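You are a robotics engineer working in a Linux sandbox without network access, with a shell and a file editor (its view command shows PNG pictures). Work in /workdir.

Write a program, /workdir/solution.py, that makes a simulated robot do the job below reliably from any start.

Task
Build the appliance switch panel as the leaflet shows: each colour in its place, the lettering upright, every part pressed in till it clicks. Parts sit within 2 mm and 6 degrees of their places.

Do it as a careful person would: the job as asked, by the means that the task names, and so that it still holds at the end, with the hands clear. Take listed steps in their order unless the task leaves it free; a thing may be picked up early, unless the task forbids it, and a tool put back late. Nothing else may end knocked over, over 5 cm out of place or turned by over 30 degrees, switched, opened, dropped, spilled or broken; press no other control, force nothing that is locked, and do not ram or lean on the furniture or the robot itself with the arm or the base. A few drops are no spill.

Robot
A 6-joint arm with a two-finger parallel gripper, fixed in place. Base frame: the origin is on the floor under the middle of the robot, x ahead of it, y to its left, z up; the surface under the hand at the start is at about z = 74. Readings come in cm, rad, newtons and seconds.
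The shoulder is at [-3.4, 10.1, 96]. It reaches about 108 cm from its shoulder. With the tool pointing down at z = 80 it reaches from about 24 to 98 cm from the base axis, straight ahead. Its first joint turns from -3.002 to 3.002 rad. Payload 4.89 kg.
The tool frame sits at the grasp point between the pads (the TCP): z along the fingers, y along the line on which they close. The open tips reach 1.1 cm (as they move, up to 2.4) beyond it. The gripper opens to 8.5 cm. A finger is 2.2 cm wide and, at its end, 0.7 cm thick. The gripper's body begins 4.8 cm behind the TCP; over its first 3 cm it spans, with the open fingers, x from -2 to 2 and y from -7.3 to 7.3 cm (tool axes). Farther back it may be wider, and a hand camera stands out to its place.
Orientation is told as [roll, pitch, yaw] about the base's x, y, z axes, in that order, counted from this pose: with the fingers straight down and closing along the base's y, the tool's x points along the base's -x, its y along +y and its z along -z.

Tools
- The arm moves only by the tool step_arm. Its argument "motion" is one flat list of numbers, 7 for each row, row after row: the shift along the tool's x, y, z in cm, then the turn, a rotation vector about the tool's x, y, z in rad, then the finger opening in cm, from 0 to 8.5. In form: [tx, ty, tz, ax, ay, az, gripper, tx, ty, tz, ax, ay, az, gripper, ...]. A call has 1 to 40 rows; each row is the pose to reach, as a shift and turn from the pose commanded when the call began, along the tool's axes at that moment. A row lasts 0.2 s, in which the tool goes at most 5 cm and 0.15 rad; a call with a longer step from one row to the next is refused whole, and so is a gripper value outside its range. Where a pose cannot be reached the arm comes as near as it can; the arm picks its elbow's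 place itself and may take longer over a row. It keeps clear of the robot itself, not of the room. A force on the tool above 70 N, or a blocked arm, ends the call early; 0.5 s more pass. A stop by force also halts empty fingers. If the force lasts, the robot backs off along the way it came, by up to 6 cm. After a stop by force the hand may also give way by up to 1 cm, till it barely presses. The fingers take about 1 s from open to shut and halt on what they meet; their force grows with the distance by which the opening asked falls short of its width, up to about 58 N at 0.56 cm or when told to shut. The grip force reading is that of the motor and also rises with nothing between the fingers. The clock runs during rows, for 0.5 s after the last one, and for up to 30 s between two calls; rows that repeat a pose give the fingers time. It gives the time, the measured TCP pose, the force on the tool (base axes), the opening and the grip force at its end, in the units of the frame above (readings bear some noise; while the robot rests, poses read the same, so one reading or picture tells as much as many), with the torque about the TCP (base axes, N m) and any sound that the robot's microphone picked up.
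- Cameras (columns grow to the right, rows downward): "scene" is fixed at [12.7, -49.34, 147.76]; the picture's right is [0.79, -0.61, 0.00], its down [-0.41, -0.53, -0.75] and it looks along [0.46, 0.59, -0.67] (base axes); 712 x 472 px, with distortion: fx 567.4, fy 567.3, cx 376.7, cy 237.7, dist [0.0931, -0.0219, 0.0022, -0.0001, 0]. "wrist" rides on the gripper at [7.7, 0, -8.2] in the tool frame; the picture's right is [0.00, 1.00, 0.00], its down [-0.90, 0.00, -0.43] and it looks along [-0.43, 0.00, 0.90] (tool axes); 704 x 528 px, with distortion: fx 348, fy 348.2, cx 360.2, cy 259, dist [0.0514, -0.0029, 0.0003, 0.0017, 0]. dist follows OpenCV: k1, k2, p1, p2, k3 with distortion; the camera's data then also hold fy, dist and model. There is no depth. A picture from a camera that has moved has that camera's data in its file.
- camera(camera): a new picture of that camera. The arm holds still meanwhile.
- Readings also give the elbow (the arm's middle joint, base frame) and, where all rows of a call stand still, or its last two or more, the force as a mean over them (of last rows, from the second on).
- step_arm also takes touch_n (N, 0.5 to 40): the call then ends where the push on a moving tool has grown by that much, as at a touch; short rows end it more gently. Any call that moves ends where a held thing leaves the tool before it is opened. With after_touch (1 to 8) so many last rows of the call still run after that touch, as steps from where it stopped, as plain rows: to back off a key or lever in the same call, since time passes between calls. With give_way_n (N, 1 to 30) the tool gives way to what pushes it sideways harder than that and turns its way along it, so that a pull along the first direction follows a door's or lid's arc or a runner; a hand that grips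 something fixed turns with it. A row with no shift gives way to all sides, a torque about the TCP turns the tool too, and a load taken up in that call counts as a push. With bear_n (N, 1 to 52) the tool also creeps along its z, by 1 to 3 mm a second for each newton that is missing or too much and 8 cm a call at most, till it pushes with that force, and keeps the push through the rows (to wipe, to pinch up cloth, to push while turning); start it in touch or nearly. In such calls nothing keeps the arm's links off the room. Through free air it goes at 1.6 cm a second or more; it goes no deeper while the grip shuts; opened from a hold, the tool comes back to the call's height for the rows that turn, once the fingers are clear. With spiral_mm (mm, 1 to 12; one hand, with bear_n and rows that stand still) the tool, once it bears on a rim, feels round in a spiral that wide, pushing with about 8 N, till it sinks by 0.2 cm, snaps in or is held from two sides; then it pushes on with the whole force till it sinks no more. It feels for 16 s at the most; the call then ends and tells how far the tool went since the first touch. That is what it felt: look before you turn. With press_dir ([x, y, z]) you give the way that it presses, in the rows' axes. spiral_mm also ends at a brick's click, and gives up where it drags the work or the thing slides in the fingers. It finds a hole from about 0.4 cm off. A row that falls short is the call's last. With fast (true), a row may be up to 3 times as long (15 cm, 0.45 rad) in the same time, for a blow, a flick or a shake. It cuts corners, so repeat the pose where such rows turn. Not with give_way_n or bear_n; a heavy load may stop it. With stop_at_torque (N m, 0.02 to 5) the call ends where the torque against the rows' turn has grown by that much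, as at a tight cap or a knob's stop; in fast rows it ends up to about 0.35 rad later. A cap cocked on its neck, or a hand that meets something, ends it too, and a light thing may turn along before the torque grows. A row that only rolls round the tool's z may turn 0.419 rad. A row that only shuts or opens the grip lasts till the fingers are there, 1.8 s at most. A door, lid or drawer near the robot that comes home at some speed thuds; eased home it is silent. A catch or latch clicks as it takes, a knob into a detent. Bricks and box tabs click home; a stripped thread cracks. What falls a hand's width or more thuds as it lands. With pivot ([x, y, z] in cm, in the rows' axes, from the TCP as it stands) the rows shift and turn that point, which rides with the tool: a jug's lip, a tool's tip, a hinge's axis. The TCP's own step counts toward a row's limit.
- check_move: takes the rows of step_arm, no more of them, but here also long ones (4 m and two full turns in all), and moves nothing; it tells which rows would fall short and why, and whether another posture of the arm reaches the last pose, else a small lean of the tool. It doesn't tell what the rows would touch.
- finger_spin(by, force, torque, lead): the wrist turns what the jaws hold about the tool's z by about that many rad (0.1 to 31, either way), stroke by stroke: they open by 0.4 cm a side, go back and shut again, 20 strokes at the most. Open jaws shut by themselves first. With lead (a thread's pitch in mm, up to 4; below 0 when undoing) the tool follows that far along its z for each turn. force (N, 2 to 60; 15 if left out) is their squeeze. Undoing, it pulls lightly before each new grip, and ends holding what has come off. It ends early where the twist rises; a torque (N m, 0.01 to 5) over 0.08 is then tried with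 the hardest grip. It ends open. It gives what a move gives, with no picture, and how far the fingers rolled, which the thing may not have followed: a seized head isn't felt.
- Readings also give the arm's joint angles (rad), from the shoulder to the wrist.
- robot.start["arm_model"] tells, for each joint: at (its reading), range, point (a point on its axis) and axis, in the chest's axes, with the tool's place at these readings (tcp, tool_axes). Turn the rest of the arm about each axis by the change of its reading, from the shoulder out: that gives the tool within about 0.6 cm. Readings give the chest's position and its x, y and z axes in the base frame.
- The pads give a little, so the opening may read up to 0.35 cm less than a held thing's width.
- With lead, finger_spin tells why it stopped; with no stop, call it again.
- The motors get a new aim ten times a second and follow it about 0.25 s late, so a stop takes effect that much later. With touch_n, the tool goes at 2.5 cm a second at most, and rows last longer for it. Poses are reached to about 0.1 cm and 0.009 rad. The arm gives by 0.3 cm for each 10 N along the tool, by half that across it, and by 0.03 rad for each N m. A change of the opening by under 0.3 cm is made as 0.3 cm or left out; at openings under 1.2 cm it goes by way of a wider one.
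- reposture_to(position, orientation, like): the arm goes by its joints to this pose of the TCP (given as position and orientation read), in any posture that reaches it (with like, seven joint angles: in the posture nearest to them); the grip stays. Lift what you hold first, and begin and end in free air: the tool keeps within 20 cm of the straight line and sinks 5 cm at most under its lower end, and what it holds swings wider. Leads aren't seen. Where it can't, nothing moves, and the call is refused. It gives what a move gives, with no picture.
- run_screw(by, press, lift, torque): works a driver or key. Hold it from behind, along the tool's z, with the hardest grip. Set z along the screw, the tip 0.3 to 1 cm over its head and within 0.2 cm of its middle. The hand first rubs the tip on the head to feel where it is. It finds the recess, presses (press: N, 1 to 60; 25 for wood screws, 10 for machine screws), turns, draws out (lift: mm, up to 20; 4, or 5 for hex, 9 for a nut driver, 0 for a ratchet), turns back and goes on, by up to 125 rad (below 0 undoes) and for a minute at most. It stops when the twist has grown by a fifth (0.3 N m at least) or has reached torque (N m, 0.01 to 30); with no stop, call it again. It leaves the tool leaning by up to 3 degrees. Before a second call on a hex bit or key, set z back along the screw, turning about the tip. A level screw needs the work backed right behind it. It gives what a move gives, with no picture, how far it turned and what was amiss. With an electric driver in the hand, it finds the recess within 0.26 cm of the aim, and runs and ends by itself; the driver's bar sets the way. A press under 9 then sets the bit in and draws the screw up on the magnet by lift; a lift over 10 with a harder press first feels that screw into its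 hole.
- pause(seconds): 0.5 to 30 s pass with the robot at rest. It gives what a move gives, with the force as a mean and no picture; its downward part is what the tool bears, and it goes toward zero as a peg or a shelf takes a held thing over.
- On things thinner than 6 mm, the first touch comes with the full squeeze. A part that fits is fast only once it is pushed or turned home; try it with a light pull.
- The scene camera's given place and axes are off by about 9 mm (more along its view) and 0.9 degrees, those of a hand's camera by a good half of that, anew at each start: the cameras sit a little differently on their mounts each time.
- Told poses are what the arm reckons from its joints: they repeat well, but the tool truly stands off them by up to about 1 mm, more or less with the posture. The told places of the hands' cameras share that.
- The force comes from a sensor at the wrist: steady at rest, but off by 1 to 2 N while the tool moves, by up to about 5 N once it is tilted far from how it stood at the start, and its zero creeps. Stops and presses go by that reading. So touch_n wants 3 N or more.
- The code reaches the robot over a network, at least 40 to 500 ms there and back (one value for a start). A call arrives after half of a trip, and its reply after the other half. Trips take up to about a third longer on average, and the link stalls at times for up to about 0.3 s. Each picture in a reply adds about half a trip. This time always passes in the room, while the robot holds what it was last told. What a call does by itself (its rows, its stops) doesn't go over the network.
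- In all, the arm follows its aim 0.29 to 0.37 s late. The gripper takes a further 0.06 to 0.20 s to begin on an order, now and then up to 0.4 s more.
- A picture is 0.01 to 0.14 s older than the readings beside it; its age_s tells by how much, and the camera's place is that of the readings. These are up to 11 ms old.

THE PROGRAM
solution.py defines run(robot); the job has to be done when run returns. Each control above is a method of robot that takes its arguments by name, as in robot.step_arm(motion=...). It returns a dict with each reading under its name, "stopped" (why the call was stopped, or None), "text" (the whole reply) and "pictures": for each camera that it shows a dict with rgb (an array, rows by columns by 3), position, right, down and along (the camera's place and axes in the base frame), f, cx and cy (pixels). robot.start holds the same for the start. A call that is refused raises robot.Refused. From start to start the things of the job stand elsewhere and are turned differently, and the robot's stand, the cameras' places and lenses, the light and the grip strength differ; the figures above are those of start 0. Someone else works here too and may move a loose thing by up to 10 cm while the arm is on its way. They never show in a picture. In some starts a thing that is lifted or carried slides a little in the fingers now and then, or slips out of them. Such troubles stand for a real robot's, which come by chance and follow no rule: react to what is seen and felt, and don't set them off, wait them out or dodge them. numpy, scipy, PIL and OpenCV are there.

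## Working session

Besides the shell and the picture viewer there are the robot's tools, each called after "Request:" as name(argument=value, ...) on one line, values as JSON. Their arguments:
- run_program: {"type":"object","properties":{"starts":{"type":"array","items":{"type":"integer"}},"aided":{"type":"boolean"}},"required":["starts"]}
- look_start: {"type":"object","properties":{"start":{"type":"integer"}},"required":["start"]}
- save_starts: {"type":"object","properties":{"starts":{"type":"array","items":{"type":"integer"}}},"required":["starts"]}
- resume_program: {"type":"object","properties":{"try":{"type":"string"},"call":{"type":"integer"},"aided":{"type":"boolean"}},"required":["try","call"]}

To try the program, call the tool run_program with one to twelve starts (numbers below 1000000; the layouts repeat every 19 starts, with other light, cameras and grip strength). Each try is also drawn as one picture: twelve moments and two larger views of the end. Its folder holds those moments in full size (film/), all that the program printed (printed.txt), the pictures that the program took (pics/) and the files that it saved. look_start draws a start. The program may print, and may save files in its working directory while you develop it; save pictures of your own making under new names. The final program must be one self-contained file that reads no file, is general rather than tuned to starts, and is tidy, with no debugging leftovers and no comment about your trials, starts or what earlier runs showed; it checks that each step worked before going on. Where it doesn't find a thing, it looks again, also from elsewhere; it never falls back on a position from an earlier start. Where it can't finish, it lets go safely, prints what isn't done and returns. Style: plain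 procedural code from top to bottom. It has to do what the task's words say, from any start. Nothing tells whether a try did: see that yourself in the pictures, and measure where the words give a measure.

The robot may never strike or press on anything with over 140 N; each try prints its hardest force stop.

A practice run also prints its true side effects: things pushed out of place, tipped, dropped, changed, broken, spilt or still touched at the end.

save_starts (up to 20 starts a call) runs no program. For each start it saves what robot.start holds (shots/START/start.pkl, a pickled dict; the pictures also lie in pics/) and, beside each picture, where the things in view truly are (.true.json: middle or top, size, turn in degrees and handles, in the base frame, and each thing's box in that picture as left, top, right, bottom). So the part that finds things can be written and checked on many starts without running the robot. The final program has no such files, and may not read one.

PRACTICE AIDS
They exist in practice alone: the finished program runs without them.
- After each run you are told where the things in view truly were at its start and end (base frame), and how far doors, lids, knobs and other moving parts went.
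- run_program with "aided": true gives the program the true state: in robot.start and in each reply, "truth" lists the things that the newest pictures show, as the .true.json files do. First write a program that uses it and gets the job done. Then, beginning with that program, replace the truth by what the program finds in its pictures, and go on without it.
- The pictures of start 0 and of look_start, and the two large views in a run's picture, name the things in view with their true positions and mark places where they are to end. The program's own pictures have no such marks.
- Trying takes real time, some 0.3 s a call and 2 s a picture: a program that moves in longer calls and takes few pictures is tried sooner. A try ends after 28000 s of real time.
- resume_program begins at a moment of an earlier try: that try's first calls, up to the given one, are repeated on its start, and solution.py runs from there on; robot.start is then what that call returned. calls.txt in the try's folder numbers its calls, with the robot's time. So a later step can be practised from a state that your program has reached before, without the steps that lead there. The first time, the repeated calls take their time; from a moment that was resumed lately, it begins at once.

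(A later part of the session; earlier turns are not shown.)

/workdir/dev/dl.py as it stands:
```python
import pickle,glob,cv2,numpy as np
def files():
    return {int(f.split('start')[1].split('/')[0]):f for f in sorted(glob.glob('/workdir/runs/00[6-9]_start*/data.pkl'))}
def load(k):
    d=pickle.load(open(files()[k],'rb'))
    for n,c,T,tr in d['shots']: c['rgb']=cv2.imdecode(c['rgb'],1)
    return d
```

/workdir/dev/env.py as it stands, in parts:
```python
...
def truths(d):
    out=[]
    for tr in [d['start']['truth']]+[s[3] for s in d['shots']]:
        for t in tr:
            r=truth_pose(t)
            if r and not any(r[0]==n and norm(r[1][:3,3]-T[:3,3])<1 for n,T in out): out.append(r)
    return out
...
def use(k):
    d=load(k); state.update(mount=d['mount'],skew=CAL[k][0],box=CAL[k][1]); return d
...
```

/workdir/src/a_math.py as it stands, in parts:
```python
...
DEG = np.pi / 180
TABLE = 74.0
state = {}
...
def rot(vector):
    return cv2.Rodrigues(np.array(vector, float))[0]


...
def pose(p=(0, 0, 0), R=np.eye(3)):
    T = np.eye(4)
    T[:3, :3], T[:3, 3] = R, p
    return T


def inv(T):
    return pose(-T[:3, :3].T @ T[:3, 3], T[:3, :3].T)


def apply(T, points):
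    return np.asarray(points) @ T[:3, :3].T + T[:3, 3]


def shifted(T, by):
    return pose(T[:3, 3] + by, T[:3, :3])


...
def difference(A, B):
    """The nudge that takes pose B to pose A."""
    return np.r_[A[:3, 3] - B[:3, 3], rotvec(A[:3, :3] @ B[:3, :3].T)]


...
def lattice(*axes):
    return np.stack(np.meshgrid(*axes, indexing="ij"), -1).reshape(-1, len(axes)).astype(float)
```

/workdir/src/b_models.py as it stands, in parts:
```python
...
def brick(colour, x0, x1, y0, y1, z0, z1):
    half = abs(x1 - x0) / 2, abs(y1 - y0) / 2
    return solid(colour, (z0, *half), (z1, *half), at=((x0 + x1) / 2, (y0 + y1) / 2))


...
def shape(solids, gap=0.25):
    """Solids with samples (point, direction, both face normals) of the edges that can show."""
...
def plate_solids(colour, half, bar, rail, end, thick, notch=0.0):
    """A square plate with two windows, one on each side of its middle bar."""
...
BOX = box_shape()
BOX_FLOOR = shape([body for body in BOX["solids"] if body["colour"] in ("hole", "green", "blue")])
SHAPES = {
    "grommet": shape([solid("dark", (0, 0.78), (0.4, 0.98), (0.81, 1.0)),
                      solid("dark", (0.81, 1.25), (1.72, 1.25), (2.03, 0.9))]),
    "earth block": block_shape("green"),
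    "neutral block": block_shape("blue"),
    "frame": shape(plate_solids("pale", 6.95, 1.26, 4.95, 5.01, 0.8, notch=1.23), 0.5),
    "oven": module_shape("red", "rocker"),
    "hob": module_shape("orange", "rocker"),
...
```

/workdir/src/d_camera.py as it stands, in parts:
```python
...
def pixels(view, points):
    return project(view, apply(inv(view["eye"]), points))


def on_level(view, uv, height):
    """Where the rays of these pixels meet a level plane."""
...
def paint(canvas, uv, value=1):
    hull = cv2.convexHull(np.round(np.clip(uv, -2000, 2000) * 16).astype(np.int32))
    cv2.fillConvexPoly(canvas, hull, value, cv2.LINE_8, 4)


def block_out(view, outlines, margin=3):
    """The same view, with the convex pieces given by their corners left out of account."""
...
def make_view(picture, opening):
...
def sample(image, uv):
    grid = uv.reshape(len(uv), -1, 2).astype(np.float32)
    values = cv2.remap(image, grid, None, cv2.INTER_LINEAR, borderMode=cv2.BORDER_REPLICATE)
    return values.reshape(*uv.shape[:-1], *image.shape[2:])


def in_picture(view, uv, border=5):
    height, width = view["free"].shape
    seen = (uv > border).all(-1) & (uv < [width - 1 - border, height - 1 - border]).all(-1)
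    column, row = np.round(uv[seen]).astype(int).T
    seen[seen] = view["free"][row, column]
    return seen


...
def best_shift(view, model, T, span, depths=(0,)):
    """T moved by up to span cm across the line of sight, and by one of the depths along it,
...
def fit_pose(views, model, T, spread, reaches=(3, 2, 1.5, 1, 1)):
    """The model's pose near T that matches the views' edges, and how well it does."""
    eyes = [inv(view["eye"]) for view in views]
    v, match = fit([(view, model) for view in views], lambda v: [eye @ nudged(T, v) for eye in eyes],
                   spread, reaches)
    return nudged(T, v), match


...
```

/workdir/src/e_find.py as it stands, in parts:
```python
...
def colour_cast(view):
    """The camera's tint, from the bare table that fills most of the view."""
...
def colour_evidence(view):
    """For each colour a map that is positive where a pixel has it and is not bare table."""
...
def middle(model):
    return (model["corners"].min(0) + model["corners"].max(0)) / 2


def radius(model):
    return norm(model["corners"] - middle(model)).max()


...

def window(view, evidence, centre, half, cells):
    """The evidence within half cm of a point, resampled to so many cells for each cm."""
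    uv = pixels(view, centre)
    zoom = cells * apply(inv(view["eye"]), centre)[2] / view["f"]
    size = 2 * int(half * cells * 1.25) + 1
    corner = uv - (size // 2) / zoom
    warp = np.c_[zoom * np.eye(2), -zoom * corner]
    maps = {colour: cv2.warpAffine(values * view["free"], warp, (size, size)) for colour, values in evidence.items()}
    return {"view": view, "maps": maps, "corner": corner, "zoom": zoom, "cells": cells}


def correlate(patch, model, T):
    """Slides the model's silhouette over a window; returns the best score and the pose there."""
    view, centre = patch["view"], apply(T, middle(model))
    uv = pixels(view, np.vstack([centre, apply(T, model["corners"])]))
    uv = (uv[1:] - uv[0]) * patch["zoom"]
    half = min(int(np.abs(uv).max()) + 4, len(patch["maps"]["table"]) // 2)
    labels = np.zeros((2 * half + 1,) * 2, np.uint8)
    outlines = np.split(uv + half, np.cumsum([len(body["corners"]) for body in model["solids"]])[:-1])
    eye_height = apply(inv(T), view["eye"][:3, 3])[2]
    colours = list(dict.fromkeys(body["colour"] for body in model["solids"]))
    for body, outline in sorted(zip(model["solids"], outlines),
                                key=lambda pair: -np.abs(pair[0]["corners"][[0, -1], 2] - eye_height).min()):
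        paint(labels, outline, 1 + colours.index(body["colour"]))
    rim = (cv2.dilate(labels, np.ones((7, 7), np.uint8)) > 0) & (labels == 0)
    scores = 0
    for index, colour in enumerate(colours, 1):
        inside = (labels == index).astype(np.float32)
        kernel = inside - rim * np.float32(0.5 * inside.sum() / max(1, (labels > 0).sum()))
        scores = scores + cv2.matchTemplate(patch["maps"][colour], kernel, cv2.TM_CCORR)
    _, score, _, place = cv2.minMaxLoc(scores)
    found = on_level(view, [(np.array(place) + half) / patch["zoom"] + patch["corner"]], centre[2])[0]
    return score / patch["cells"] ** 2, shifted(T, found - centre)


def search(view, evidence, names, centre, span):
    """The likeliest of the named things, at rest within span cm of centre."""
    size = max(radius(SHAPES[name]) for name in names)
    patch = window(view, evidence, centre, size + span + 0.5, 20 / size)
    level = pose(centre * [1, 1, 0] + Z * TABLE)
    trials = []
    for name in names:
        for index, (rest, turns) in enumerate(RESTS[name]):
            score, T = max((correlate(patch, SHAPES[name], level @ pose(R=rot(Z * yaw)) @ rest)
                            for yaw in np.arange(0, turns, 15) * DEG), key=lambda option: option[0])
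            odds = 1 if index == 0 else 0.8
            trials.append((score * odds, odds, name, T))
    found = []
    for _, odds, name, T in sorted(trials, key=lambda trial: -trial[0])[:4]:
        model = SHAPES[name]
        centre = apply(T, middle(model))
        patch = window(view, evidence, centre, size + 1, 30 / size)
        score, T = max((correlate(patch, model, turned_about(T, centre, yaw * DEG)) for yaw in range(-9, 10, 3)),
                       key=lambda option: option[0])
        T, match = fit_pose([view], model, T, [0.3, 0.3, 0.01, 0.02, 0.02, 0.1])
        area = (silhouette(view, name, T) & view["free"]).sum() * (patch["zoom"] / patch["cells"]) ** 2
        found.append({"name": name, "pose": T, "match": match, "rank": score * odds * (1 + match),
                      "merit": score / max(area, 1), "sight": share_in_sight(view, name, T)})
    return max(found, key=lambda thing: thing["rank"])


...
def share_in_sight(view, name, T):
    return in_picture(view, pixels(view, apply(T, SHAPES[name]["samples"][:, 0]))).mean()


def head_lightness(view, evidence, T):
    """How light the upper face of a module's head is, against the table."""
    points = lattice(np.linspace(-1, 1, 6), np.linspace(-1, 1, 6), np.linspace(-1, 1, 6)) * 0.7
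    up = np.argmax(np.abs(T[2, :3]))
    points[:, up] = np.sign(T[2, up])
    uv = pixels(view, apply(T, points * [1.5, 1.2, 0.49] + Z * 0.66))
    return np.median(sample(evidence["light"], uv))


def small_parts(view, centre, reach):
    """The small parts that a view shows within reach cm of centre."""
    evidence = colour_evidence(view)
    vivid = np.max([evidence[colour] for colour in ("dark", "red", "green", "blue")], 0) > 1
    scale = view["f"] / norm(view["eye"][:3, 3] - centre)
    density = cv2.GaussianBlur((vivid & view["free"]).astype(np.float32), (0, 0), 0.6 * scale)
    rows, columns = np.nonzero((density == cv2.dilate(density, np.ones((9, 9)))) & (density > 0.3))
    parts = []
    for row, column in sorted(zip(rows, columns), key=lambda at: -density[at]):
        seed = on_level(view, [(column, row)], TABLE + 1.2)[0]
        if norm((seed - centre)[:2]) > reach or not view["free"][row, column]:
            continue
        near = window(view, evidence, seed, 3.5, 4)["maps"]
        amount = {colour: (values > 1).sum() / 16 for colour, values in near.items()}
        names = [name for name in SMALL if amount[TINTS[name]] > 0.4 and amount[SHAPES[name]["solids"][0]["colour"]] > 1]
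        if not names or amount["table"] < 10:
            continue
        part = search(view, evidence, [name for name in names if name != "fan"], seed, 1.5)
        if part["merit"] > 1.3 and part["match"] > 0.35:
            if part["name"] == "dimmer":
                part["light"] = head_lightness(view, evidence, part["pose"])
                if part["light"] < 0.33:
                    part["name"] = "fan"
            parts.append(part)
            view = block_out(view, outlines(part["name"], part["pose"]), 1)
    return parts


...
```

View /tmp/m.png

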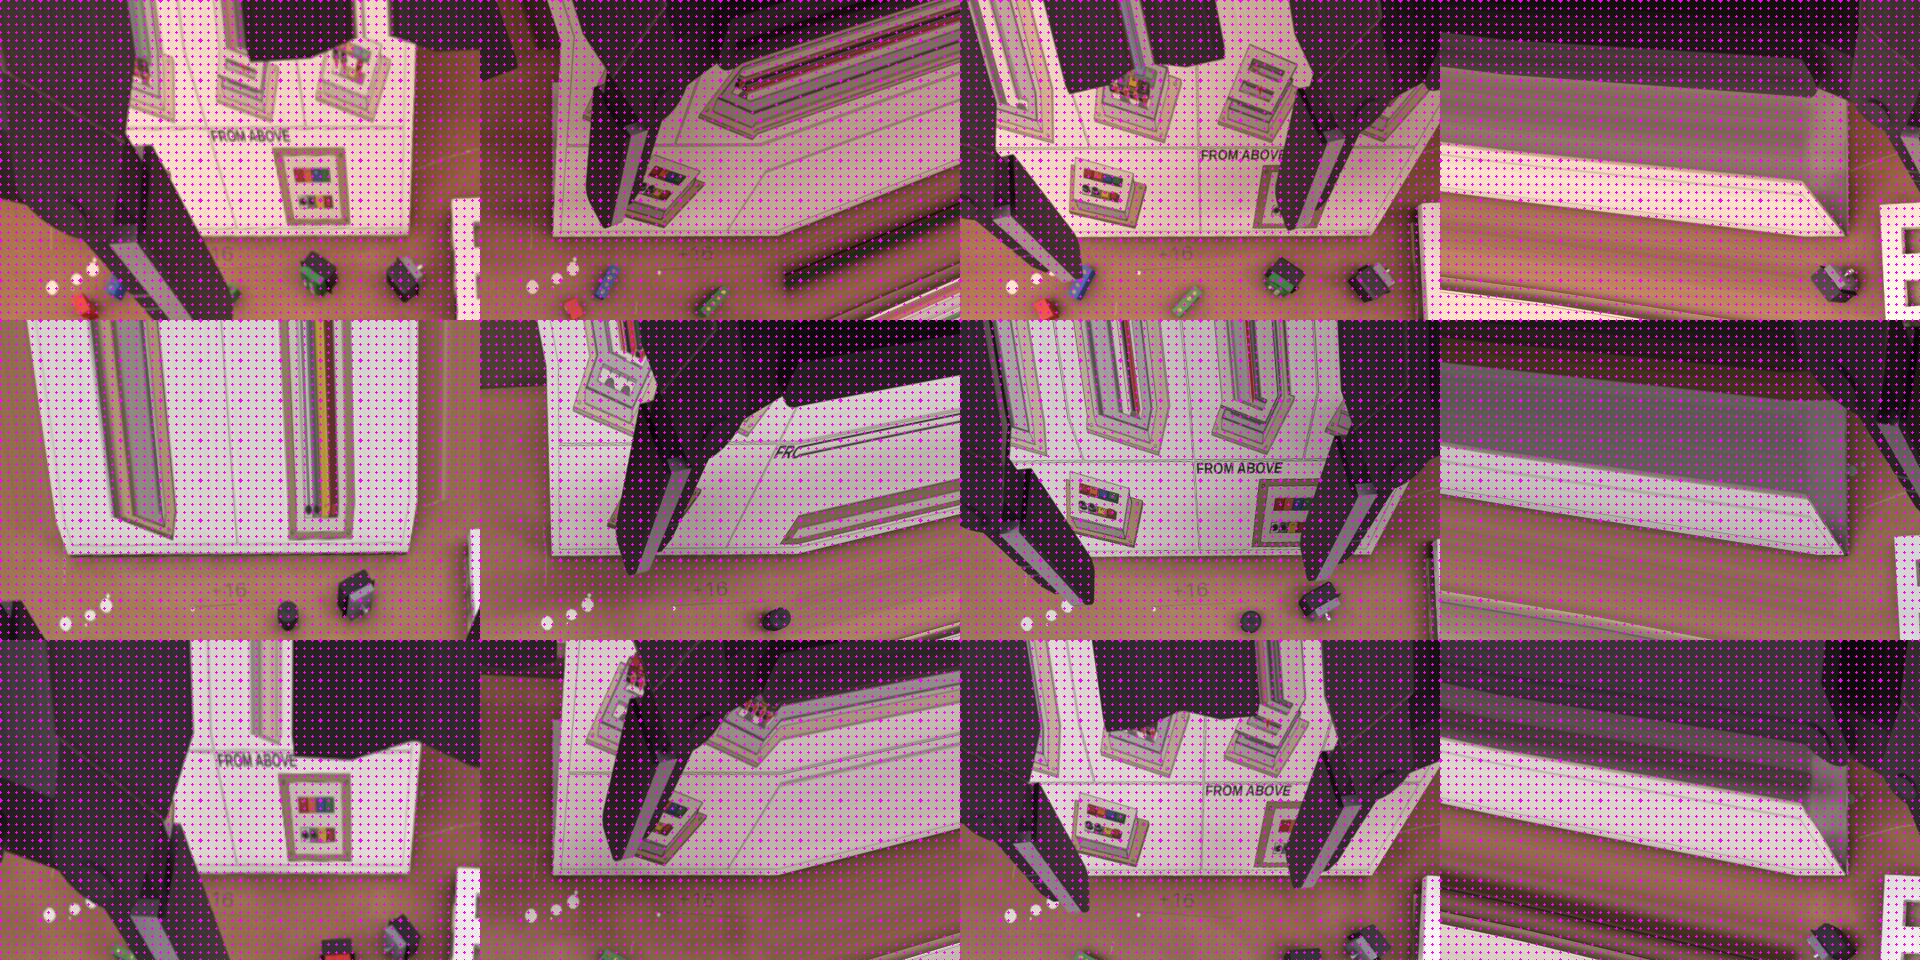

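```bash
cd /workdir && python - <<'E'
s=open('src/b_models.py').read()
s=s.replace('''shape(plate_solids("pale", 6.95, 1.26, 4.95, 5.01, 0.8, notch=1.23), 0.5),''','''shape(plate_solids("pale", 6.95, 1.26, 4.95, 5.01, 0.8, notch=1.23)
                   + [brick("red", 5.8, 6.8, 3.57, 5.6, 0.78, 0.81)], 0.5),''')
s=s.replace('SHAPES = {','LEAFLET_FOOT = shape([brick("pale", 0, 5, -21, 21, 0, 0.1)], 2)\nSHAPES = {')
open('src/b_models.py','w').write(s)
s=open('src/e_find.py').read()
i=s.index('def correlate'); j=s.index('def search')
s=s[:i]+'''def stamp(maps, model, uv, eye_height):
    """Slides a model's silhouette, given by its corners' pixels about a centre, over evidence maps.
    Returns the best score and the centre's pixel there."""
    half = min(int(np.abs(uv).max()) + 4, (min(maps["table"].shape) - 1) // 2)
    labels = np.zeros((2 * half + 1,) * 2, np.uint8)
    pieces = np.split(uv + half, np.cumsum([len(body["corners"]) for body in model["solids"]])[:-1])
    colours = list(dict.fromkeys(body["colour"] for body in model["solids"]))
    for body, piece in sorted(zip(model["solids"], pieces),
                              key=lambda pair: -np.abs(pair[0]["corners"][[0, -1], 2] - eye_height).min()):
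        paint(labels, piece, 1 + colours.index(body["colour"]))
    rim = (cv2.dilate(labels, np.ones((7, 7), np.uint8)) > 0) & (labels == 0)
    scores = 0
    for index, colour in enumerate(colours, 1):
        inside = (labels == index).astype(np.float32)
        kernel = inside - rim * np.float32(0.5 * inside.sum() / max(1, (labels > 0).sum()))
        scores = scores + cv2.matchTemplate(maps[colour], kernel, cv2.TM_CCORR)
    _, score, _, place = cv2.minMaxLoc(scores)
    return score, np.array(place) + half


def correlate(patch, model, T):
    """The best score for the model, turned as in T, anywhere in a window, and its pose there."""
    view, centre = patch["view"], apply(T, middle(model))
    uv = pixels(view, np.vstack([centre, apply(T, model["corners"])]))
    eye_height = apply(inv(T), view["eye"][:3, 3])[2]
    score, place = stamp(patch["maps"], model, (uv[1:] - uv[0]) * patch["zoom"], eye_height)
    found = on_level(view, [place / patch["zoom"] + patch["corner"]], centre[2])[0]
    return score / patch["cells"] ** 2, shifted(T, found - centre)


def plan_view(views, centre, half, colours, cell=0.35):
    """The views' mean evidence on a level grid about centre; rows run along y, columns along x."""
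    steps = np.arange(-half, half, cell)
    grid = centre + np.dstack([*np.meshgrid(steps, steps), np.zeros((len(steps),) * 2)])
    sums, count = dict.fromkeys(colours, 0), 0.01
    for view in views:
        uv = pixels(view, grid)
        seen = in_picture(view, uv).astype(np.float32)
        count = count + seen
        for colour in colours:
            sums[colour] = sums[colour] + sample(view["evidence"][colour], uv) * seen
    return grid, {colour: sums[colour] / count for colour in colours}


def search_flat(views, model, centre, span, turns=(-180, 180)):
    """The pose of a large, flat thing whose marked face is level with centre, within span cm of it."""
    colours = {"table"} | {body["colour"] for body in model["solids"]}
    grid, maps = plan_view(views, centre, span + radius(model) + 2, colours)
    cell = grid[0, 1, 0] - grid[0, 0, 0]

    def trial(degrees):
        R = rot(Z * degrees * DEG)
        score, (column, row) = stamp(maps, model, (model["corners"] @ R.T)[:, :2] / cell, 100)
        return score, degrees, pose(grid[row, column] * [1, 1, 0] + Z * TABLE, R)

    rough = max(map(trial, np.arange(*turns, 6)), key=lambda option: option[0])[1]
    return max(map(trial, rough + np.arange(-4, 5)), key=lambda option: option[0])[2]


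def find_plate(views, name, centre, span):
    """The frame or the cover, on its stand or on the table."""
    model = SHAPES[name]
    T = search_flat(views, model, centre * [1, 1, 0] + Z * (TABLE + 1.8), span, (-180, 180) if name == "frame" else (-90, 90))
    view = max(views, key=lambda view: share_in_sight(view, name, shifted(T, Z)))
    T = best_shift(view, model, shifted(T, Z), 0.6, np.arange(-0.9, 2, 0.3))
    T, match = fit_pose([view], model, T, [0.3, 0.3, 0.3, 0.03, 0.03, 0.03], (4, 3, 2, 1.5, 1, 1))
    return {"name": name, "pose": T, "match": match, "sight": share_in_sight(view, name, T)}


'''+s[j:]
s=s.replace('def window(view, evidence, centre','def window(view, centre').replace('window(view, evidence,','window(view,').replace('for colour, values in evidence.items()}','for colour, values in view["evidence"].items()}')
s=s.replace('search(view, evidence,','search(view,').replace('head_lightness(view, evidence,','head_lightness(view,').replace('sample(evidence["light"]','sample(view["evidence"]["light"]').replace('    evidence = colour_evidence(view)\n','    evidence = view["evidence"]\n')
open('src/e_find.py','w').write(s)
E
cat > dev/t4.py <<'E'
exec(open('/workdir/dev/env.py').read())
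def ev(c):
    v=make_view(c,8.5); v['evidence']=colour_evidence(v); return v
LF={2:(88.7,21.3,-93),9:(96.1,14.7,-89),10:(105.9,8.1,-93),11:(99.3,22.2,-91),12:(100.5,21.8,-89),13:(90.2,21.4,-92),17:(100.3,26.7,-92),19:(94.9,22.7,-87)}
def sm(D): return np.r_[D[:3],D[5]/DEG].round(2)
for k in sorted(files()):
    d=use(k); TR=dict(truths(d)); t0=time.time(); sk=state['skew']; state['skew']=np.zeros(6); box=state['box']
    state['cast']=colour_cast(make_view(d['shots'][0][1],8.5))
    B=search_flat([ev(d['shots'][0][1])],BOX,np.array([62,5,75.5]),35)
    B2=search_flat([ev(d['shots'][1][1])],BOX,B[:3,3]+Z*1.5,5)
    state['skew']=sk; t1=time.time()
    V=[block_out(ev(c),[apply(box,b['corners']) for b in BOX['solids']],1) for n,c,T,tr in d['shots'][:15]]
    L0=search_flat(V[:7],LEAFLET_FOOT,box[:3,3],40,(-60,60))
    L=search_flat(V[7:],LEAFLET_FOOT,box[:3,3],40,(-60,60))
    V=[block_out(v,[apply(L,np.vstack([lattice([-.5,19],[-21.5,21.5],[0]),lattice([9,13],[-21.5,21.5],[27])]))]) for v in V[7:]]
    C=find_plate(V,'cover',box[:3,3],50)
    V=[block_out(v,[apply(C['pose'],lattice([-7.6,7.6],[-8,8],[-1.2,0.8]))]) for v in V]
    F=find_plate(V,'frame',box[:3,3],50)
    print(k,sm(difference(B,box)),sm(difference(B2,box)),'L',sm(difference(L,box)),sm(difference(L0,L)),sm(difference(L,pose([*LF[k][:2],74],rot(Z*(LF[k][2]+90)*DEG))@pose([-9.3,0,0]))) if k in LF else '',
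          '\n     C',sm(difference(C['pose'],TR['cover'])),round(C['match'],2),round(C['sight'],2),'F',sm(difference(F['pose'],TR['frame'])),round(F['match'],2),round(F['sight'],2),round(t1-t0,1),round(time.time()-t1,1))
E
python dev/t4.py
```

```text
1 [-1.02  0.56  0.06 -0.46] [-0.75  0.13  0.06  0.54] L [32.05  7.2   0.06 -1.46] [  7.7 -30.1   0.   59. ]  
     C [-0.1   0.06 -0.04  0.49] 0.93 0.89 F [-0.19 -0.03 -0.1   0.45] 0.87 0.9 1.0 1.9
2 [-0.32  0.31  0.03 -0.11] [-0.05  0.22  0.03  0.89] L [30.3  10.35  0.03 -2.11] [  8.4 -28.7   0.   60. ] [ 8.33 -0.42  0.    1.  ] 
     C [-0.08  0.04  0.02  0.01] 0.93 0.92 F [-0.17  0.08 -0.07  0.06] 0.92 0.97 1.0 1.8
3 [ 0.36  0.36  0.06 -0.13] [ 0.28 -0.07  0.06 -0.13] L [21.9   7.2   0.06  3.87] [ 18.55 -30.1    0.    54.  ]  
     C [-0.   -0.07  0.03  0.2 ] 0.92 0.95 F [-0.01 -0.03 -0.11  0.13] 0.9 0.89 0.9 1.6
4 [-0.18 -0.75  0.    1.23] [-0.27 -0.83  0.   -0.77] L [30.65  9.65  0.   -3.77] [  6.65 -29.75   0.    62.  ]  
     C [ 0.02  0.01  0.06 -0.29] 0.94 0.92 F [-0.04  0.13 -0.09 -0.21] 0.89 0.99 1.0 1.5
5 [-0.98 -0.15 -0.04  0.77] [-0.36 -0.58 -0.04  0.77] L [30.65  8.95 -0.04  1.77] [ -7.7  -23.45   0.    -3.  ]  
     C [-0.01 -0.03  0.09  0.36] 0.89 0.93 F [-0.08 -0.01 -0.05  0.2 ] 0.89 1.0 0.8 1.4
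6 [-0.04  0.45  0.03  0.78] [-0.12  0.72  0.03  0.78] L [31.    6.85  0.03  0.78] [  8.75 -28.7    0.    57.  ]  
     C [-0.07 -0.01  0.06  0.19] 0.89 0.93 F [-0.13 -0.03 -0.1   0.23] 0.86 0.97 0.8 1.4
7 [ 0.37 -0.31  0.02  0.94] [ 0.29 -0.04  0.02  0.94] L [23.3   7.55  0.02 -1.06] [ 16.8  -30.45   0.    59.  ]  
     C [ 0.04  0.07 -0.01  0.12] 0.92 0.92 F [-0.02  0.07 -0.03  0.07] 0.94 0.95 0.8 1.4
8 [-0.44 -0.21  0.06 -0.76] [-0.17  0.06  0.06  1.24] L [33.1  12.45  0.06  4.24] [-7.7  -0.35  0.   -7.  ]  
     C [-0.02  0.01  0.02 -0.25] 0.95 0.95 F [-0.03  0.15 -0.16 -0.24] 0.9 0.99 0.8 1.4
9 [ 0.17  0.12 -0.02  0.76] [ 0.44  0.39 -0.02  0.76] L [34.5   8.6  -0.02  0.76] [  6.65 -28.35   0.    57.  ] [10.24  0.01  0.    0.  ] 
     C [-0.04 -0.01  0.06  0.17] 0.95 0.97 F [-0.07 -0.04 -0.05  0.23] 0.91 0.98 0.8 1.4
10 [ 0.04 -0.1   0.02  0.73] [-0.4   0.17  0.02  0.73] L [33.1  12.1   0.02  1.73] [  7.   -26.95   0.    56.  ] [ 8.97 -0.47  0.    5.  ] 
     C [-0.09  0.04  0.04  0.25] 0.96 0.96 F [-0.16  0.03 -0.03  0.26] 0.87 0.96 0.8 1.5
11 [ 0.8   0.29  0.06 -0.1 ] [ 0.72 -0.14  0.06  0.9 ] L [22.6  11.4   0.06 -1.1 ] [ 16.45 -28.35   0.    59.  ] [0.12 0.07 0.   0.  ] 
     C [ 0.05  0.03 -0.03  0.11] 0.9 0.96 F [ 0.01  0.08 -0.13  0.1 ] 0.86 0.99 0.9 1.5
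12 [-0.14  0.97  0.09  0.91] [0.48 0.54 0.09 0.91] L [32.4  10.7   0.09  1.91] [  7.7  -28.35   0.    56.  ] [8.61 0.11 0.   1.  ] 
     C [-0.1   0.12 -0.03  0.02] 0.94 0.95 F [-0.16  0.15 -0.13  0.07] 0.91 0.97 0.9 1.4
13 [ 0.28  0.31  0.02 -0.27] [-0.15  0.22  0.02  0.73] L [32.4  10.7   0.02 -1.27] [ 4.2  -5.95  0.    2.  ] [ 9.03 -0.01  0.    1.  ] 
     C [-0.03  0.06  0.06  0.3 ] 0.88 0.94 F [-0.07  0.03 -0.07  0.29] 0.85 0.95 0.9 1.5
14 [ 0.12 -0.11  0.07  1.09] [  0.73   0.15   0.07 -90.91] L [29.6  14.2   0.07  2.09] [-5.95 -3.5   0.    5.  ]  
     C [ 0.17  0.04 -0.05 -0.12] 0.94 0.91 F [ 0.11  0.21 -0.17 -0.05] 0.9 0.97 0.9 1.6
15 [0.   0.38 0.02 0.97] [-0.08  0.3   0.02 -0.03] L [30.65 14.9   0.02 -1.03] [ 7.7 -2.1  0.   2. ]  
     C [-0.04  0.09  0.04 -0.01] 0.91 0.97 F [-0.11  0.12 -0.06  0.05] 0.88 0.94 0.9 1.5
16 [ 0.44  0.7   0.02 -0.36] [-0.34  0.26  0.02 -0.36] L [31.7  14.2   0.02  4.64] [-8.75 -1.75  0.   -1.  ]  
     C [-0.12 -0.03  0.13  0.25] 0.91 0.95 F [-0.15 -0.09  0.06  0.26] 0.86 0.91 0.9 1.5
17 [0.76 0.3  0.02 0.46] [0.68 0.22 0.02 0.46] L [32.75 17.35  0.02  0.46] [-8.75 -1.4   0.   -3.  ] [9.3  1.35 0.   3.  ] 
     C [-0.01  0.09  0.05  0.5 ] 0.91 0.95 F [-0.12 -0.02 -0.1   0.51] 0.9 0.98 0.9 1.5
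18 [ 0.39 -0.07  0.08  1.31] [ 0.3  -0.15  0.08  1.31] L [28.9   8.6   0.08  5.31] [  8.75 -10.5    0.     8.  ]  
     C [ 0.01  0.04 -0.05 -0.28] 0.92 0.95 F [ 0.02  0.17 -0.15 -0.28] 0.89 0.96 0.9 1.6
19 [ 0.2  -0.71  0.03  0.9 ] [ 0.12 -0.44  0.03 -1.1 ] L [31.   11.75  0.03  1.9 ] [-7.35 -1.75  0.    1.  ] [ 7.9   0.52  0.   -1.  ] 
     C [-0.01  0.01  0.04  0.12] 0.91 0.92 F [-0.04  0.03 -0.06  0.06] 0.9 0.99 0.9 1.6
```

```bash
cd /workdir; ls; ls src dev runs; cat src/a_math.py src/b_models.py src/c_arm.py
```

```text
dev
pics
runs
shots
solution.py
src
start0
dev:
base.py
cal.pkl
collect.py
dl.py
e1.py
e2.py
e3.py
env.py
g1.py
g2.py
g3.py
g4.py
geo.py
he.pkl
mont.py
t1.py
t2.py
t3.py
t4.py
tri.py
vis.py

runs:
002_start0
003_start0
004_start0
005_start0
006_start1
006_start5
007_start2
007_start3
007_start4
007_start6
007_start7
007_start8
008_start10
008_start11
008_start12
008_start13
008_start14
008_start15
008_start16
008_start17
008_start18
008_start19
008_start9

src:
a_math.py
b_models.py
c_arm.py
d_camera.py
e_find.py
import cv2
import numpy as np
from scipy.optimize import least_squares, linear_sum_assignment
from scipy.spatial import ConvexHull
from scipy.spatial.transform import Rotation

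# Lengths are in cm, angles in rad, forces in N. A pose is a 4x4 matrix.
X, Y, Z = np.eye(3)
DOWN = np.diag([-1.0, 1.0, -1.0])
DEG = np.pi / 180
TABLE = 74.0

state = {}


class Stuck(Exception):
    """A step that cannot be carried out."""


# ---------------------------------------------------------------- geometry

def rot(vector):
    return cv2.Rodrigues(np.array(vector, float))[0]


def rotvec(R):
    return Rotation.from_matrix(R).as_rotvec()


def pose(p=(0, 0, 0), R=np.eye(3)):
    T = np.eye(4)
    T[:3, :3], T[:3, 3] = R, p
    return T


def inv(T):
    return pose(-T[:3, :3].T @ T[:3, 3], T[:3, :3].T)


def apply(T, points):
    return np.asarray(points) @ T[:3, :3].T + T[:3, 3]


def shifted(T, by):
    return pose(T[:3, 3] + by, T[:3, :3])


def nudged(T, v):
    """T moved by v[:3] and turned about its own origin by v[3:], in base axes."""
    return pose(T[:3, 3] + v[:3], rot(v[3:]) @ T[:3, :3])


def difference(A, B):
    """The nudge that takes pose B to pose A."""
    return np.r_[A[:3, 3] - B[:3, 3], rotvec(A[:3, :3] @ B[:3, :3].T)]


def norm(v):
    return np.linalg.norm(v, axis=-1)


def unit(v):
    return v / np.maximum(norm(v), 1e-12)[..., None]


def wrap(angle):
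    return (angle + np.pi) % (2 * np.pi) - np.pi


def lattice(*axes):
    return np.stack(np.meshgrid(*axes, indexing="ij"), -1).reshape(-1, len(axes)).astype(float)



# ---------------------------------------------------------------- the kit

def solid(colour, *levels, at=(0, 0)):
    """A convex solid, built up from levels (z, half length, half width) or (z, radius)."""
    circle = np.array([[np.cos(a), np.sin(a)] for a in np.arange(24) * 15 * DEG])
    square = np.array([[1, 1], [-1, 1], [-1, -1], [1, -1]])
    outline = square if len(levels[0]) == 3 else circle
    V = np.array([np.c_[outline * half + at, np.full(len(outline), z)] for z, *half in levels], float)
    W = np.roll(V, -1, 1)
    sides = unit(np.cross((W - V)[:-1], V[1:] - V[:-1]))
    lid = np.tile(Z, (1, len(outline), 1))
    faces = np.concatenate([-lid, sides, lid])
    rings = np.stack([V, W, faces[:-1], faces[1:]], 2).reshape(-1, 4, 3)
    ribs = np.stack([V[:-1], V[1:], sides, np.roll(sides, 1, 1)], 2).reshape(-1, 4, 3)
    planes = np.c_[sides.reshape(-1, 3), (sides * V[:-1]).sum(-1).ravel()]
    return {
        "colour": colour,
        "corners": V.reshape(-1, 3),
        "edges": np.concatenate([rings, ribs]),
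        "planes": np.vstack([planes, [0, 0, -1, -levels[0][0]], [0, 0, 1, levels[-1][0]]]),
    }


def brick(colour, x0, x1, y0, y1, z0, z1):
    half = abs(x1 - x0) / 2, abs(y1 - y0) / 2
    return solid(colour, (z0, *half), (z1, *half), at=((x0 + x1) / 2, (y0 + y1) / 2))


def contains(body, points, margin=0.0):
    return (points @ body["planes"][:, :3].T - body["planes"][:, 3] < margin).all(-1)


def shape(solids, gap=0.25):
    """Solids with samples (point, direction, both face normals) of the edges that can show."""
    samples = []
    for body in solids:
        rows = []
        for a, b, n1, n2 in body["edges"]:
            count = max(1, int(norm(b - a) / gap))
            rows += [(a + (b - a) * (i + 0.5) / count, unit(b - a), n1, n2) for i in range(count)]
        rows = np.array(rows)
        aside = 0.03 * unit(rows[:, 2] - rows[:, 3])
        for other in solids:
            if other["colour"] == body["colour"]:
                keep = ~contains(other, rows[:, 0] + aside, -1e-3) & ~contains(other, rows[:, 0] - aside, -1e-3)
                rows, aside = rows[keep], aside[keep]
        samples.append(rows)
    return {"solids": solids, "samples": np.concatenate(samples),
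            "corners": np.concatenate([body["corners"] for body in solids])}


def box_shape():
    solids = [brick("wood", -9, 9, -10, 10, 0, 1.2), brick("pale", -7.03, 7.03, -7.03, 7.03, 1.2, 1.5),
              brick("red", 5.84, 7.03, 5.84, 7.03, 4.7, 5.5)]
    for s, mark in ((1, "green"), (-1, "blue")):
        solids += [brick("pale", s * 7.03, s * 7.3, -7.3, 7.3, 1.2, 5.5),
                   brick("pale", -7.03, 7.03, s * 7.03, s * 7.3, 1.2, 5.5),
                   solid("hole", (1.48, 1.02), (1.505, 1.02), at=(-2, s * 2.4)),
                   solid(mark, (1.48, 0.34, 1.5), (1.52, 0.34, 1.5), at=(3, s * 2.8))]
        for t in (1, -1):
            solids += [brick("pale", s * 5.46, s * 7.03, t * 5.46, t * 7.03, 1.5, 4.7),
                       solid("pale", (1.5, 0.12, 2.08), (1.88, 0.12, 2.08), at=(3 + t * 0.8, s * 2.8)),
                       solid("pale", (1.5, 0.92, 0.12), (1.88, 0.92, 0.12), at=(3, s * 2.8 + t * 2.2))]
    return shape(solids, 0.5)


def plate_solids(colour, half, bar, rail, end, thick, notch=0.0):
    """A square plate with two windows, one on each side of its middle bar."""
    return [brick(colour, -bar, bar, -end, end, 0, thick),
            brick(colour, -half, -rail, -end, end, 0, thick),
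            brick(colour, rail, half, -end, end, 0, thick),
            brick(colour, -half, half, -half, -end, 0, thick),
            brick(colour, -half, 0, end, half, 0, thick),
            brick(colour, 0, half, end, half - notch, 0, thick),
            brick(colour, 0, half - notch, end, half, 0, thick)]


def module_shape(colour, top):
    """The lamp's end is +x, and z counts from the underside of the flange."""
    solids = [solid("dark", (-2.0, 1.65, 1.0), (-1.67, 1.8, 1.15), (0, 1.8, 1.15)),
              solid("dark", (0, 2.1, 1.21), (0.17, 2.1, 1.21)),
              solid(colour, (0.17, 1.5, 1.2), (1.15, 1.5, 1.2))]
    tops = {"rocker": solid(colour, (1.15, 1.11, 0.9), (1.4, 1.11, 0.9)),
            "spindle": solid("pale", (1.15, 0.3), (2.08, 0.3)),
            "pocket": solid("hole", (1.13, 1.1, 0.65), (1.155, 1.1, 0.65))}
    return shape(solids + [tops[top]])


def block_shape(colour):
    return shape([solid(colour, (0, 0.5, 1.9), (0.25, 0.6, 2.0), (1.4, 0.6, 2.0))])


BOX = box_shape()
BOX_FLOOR = shape([body for body in BOX["solids"] if body["colour"] in ("hole", "green", "blue")])
LEAFLET_FOOT = shape([brick("pale", 0, 5, -21, 21, 0, 0.1)], 2)
SHAPES = {
    "grommet": shape([solid("dark", (0, 0.78), (0.4, 0.98), (0.81, 1.0)),
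                      solid("dark", (0.81, 1.25), (1.72, 1.25), (2.03, 0.9))]),
    "earth block": block_shape("green"),
    "neutral block": block_shape("blue"),
    "frame": shape(plate_solids("pale", 6.95, 1.26, 4.95, 5.01, 0.8, notch=1.23)
                   + [brick("red", 5.8, 6.8, 3.57, 5.6, 0.78, 0.81)], 0.5),
    "oven": module_shape("red", "rocker"),
    "hob": module_shape("orange", "rocker"),
    "fridge": module_shape("blue", "rocker"),
    "dishwasher": module_shape("green", "rocker"),
    "dimmer": module_shape("pale", "spindle"),
    "fan": module_shape("pale", "spindle"),
    "microwave": module_shape("yellow", "rocker"),
    "fuse": module_shape("brown", "pocket"),
    "cover": shape(plate_solids("pale", 7.5, 1.53, 4.69, 5.14, 0.7), 0.5),
    "knob": shape([solid("dark", (0, 1.05), (1.25, 1.05), (1.4, 0.9))]),
    "carrier": shape([solid("red", (0, 0.9, 0.45), (0.3, 1.05, 0.6), (1.05, 1.05, 0.6)),
                      solid("red", (1.05, 1.19, 0.8), (1.88, 1.19, 0.8))]),
}
# ---------------------------------------------------------------- the arm

def read_arm_model(start):
    model = start["arm_model"]
    chest = pose(start["chest position"], np.array(start["chest axes"]).T)
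    used = [i for i, axis in enumerate(model["axis"]) if any(axis)]
    state["arm"] = {
        "at": np.array(model["at"])[used],
        "range": np.array(model["range"])[used],
        "points": apply(chest, np.array(model["point"])[used]),
        "axes": unit(np.array(model["axis"])[used] @ chest[:3, :3].T),
        "tool": reported_pose(start),
    }


def forward(q):
    """The tool's pose, and each joint's point and axis, at joint angles q."""
    arm, T, points, axes = state["arm"], np.eye(4), [], []
    for turn, point, axis in zip(q - arm["at"], arm["points"], arm["axes"]):
        points.append(T[:3, :3] @ point + T[:3, 3])
        axes.append(T[:3, :3] @ axis)
        R = rot(axis * turn)
        T = T @ pose(point - R @ point, R)
    return T @ arm["tool"], np.array(points), np.array(axes)


def bearing(p):
    offset = p - state["arm"]["points"][0]
    return np.arctan2(offset[1], offset[0])


def lean_and_yaw(T):
    """The tool's lean (a level rotation vector) and its yaw, unwrapped about the wrist's middle."""
    axis = np.cross(-Z, T[:3, 2])
    lean = unit(axis) * np.arctan2(norm(axis), -T[2, 2])
    R = rot(-lean) @ T[:3, :3] @ DOWN
    middle = bearing(T[:3, 3]) - 0.25
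    return np.r_[lean[:2], middle + wrap(np.arctan2(R[1, 0], R[0, 0]) - middle)]


def joints_for(T):
    """Joint angles for a tool pose in the present posture, or None if out of easy reach."""
    arm = state["arm"]
    q = arm["at"].copy()
    q[0] += bearing(T[:3, 3]) - bearing(arm["tool"][:3, 3])
    q[5] += q[0] - arm["at"][0] - lean_and_yaw(T)[2] + lean_and_yaw(arm["tool"])[2]
    for _ in range(25):
        now, points, axes = forward(q)
        error = difference(T, now)
        if norm(error[:3]) < 0.05 and norm(error[3:]) < 0.002:
            low, high = arm["range"].T
            free = (q > low + 0.12).all() and (q < high - 0.12).all()
            return q if free and q[2] > 0.25 and np.sin(q[4]) > 0.35 else None
        J = np.c_[np.cross(axes, now[:3, 3] - points), 30 * axes].T
        step = np.linalg.solve(J.T @ J + 0.5 * np.eye(6), J.T @ (error * [1, 1, 1, 30, 30, 30]))
        q = q + step / max(1, np.abs(step).max() / 0.4)
    return None


def reported_pose(reply):
    return pose(reply["position"], Rotation.from_euler("xyz", reply["orientation"]).as_matrix() @ DOWN)


def between(A, B, step, turn=0.13):
    """Evenly spaced poses from A (left out) to B."""
    a, b = lean_and_yaw(A), lean_and_yaw(B)
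    way = B[:3, 3] - A[:3, 3]
    count = max(1, int(np.ceil(max(norm(way) / step, norm(b - a) / turn))))
    poses = []
    for share in np.arange(1, count + 1) / count:
        c = a + (b - a) * share
        poses.append(pose(A[:3, 3] + way * share, rot([c[0], c[1], 0]) @ rot(Z * c[2]) @ DOWN))
    return poses


def move(*targets, opening=None, step=4.0, **options):
    """Takes the tool through the target poses; returns False if it was stopped on the way."""
    if opening is not None:
        state["opening"] = float(np.clip(opening, 0, 8.5))
    rows = []
    for target in targets:
        rows += between(rows[-1] if rows else state["aim"], target, step)
    for first in range(0, len(rows), 40):
        part, origin = rows[first:first + 40], state["aim"]
        motion = []
        for row in part:
            local = inv(origin) @ row
            motion += [*local[:3, 3], *rotvec(local[:3, :3]), state["opening"]]
        reply = state["robot"].step_arm(motion=[float(v) for v in motion], **options)
        state.update(reply=reply, tool=reported_pose(reply), aim=part[-1])
        state["heard"] += str(reply.get("heard", "")) + " "
        if reply["stopped"] or "bear_n" in options:
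            state["aim"] = state["tool"]
            return not reply["stopped"]
    return True


def settle(target, **options):
    """Brings the measured pose onto the target by small corrections in free air."""
    for _ in range(4):
        error = difference(target, state["tool"])
        if norm(error[:3]) < 0.035 and norm(error[3:]) < 0.004:
            break
        state["aim"] = state["tool"]
        if not move(target, target, **options):
            return False
    return True
```

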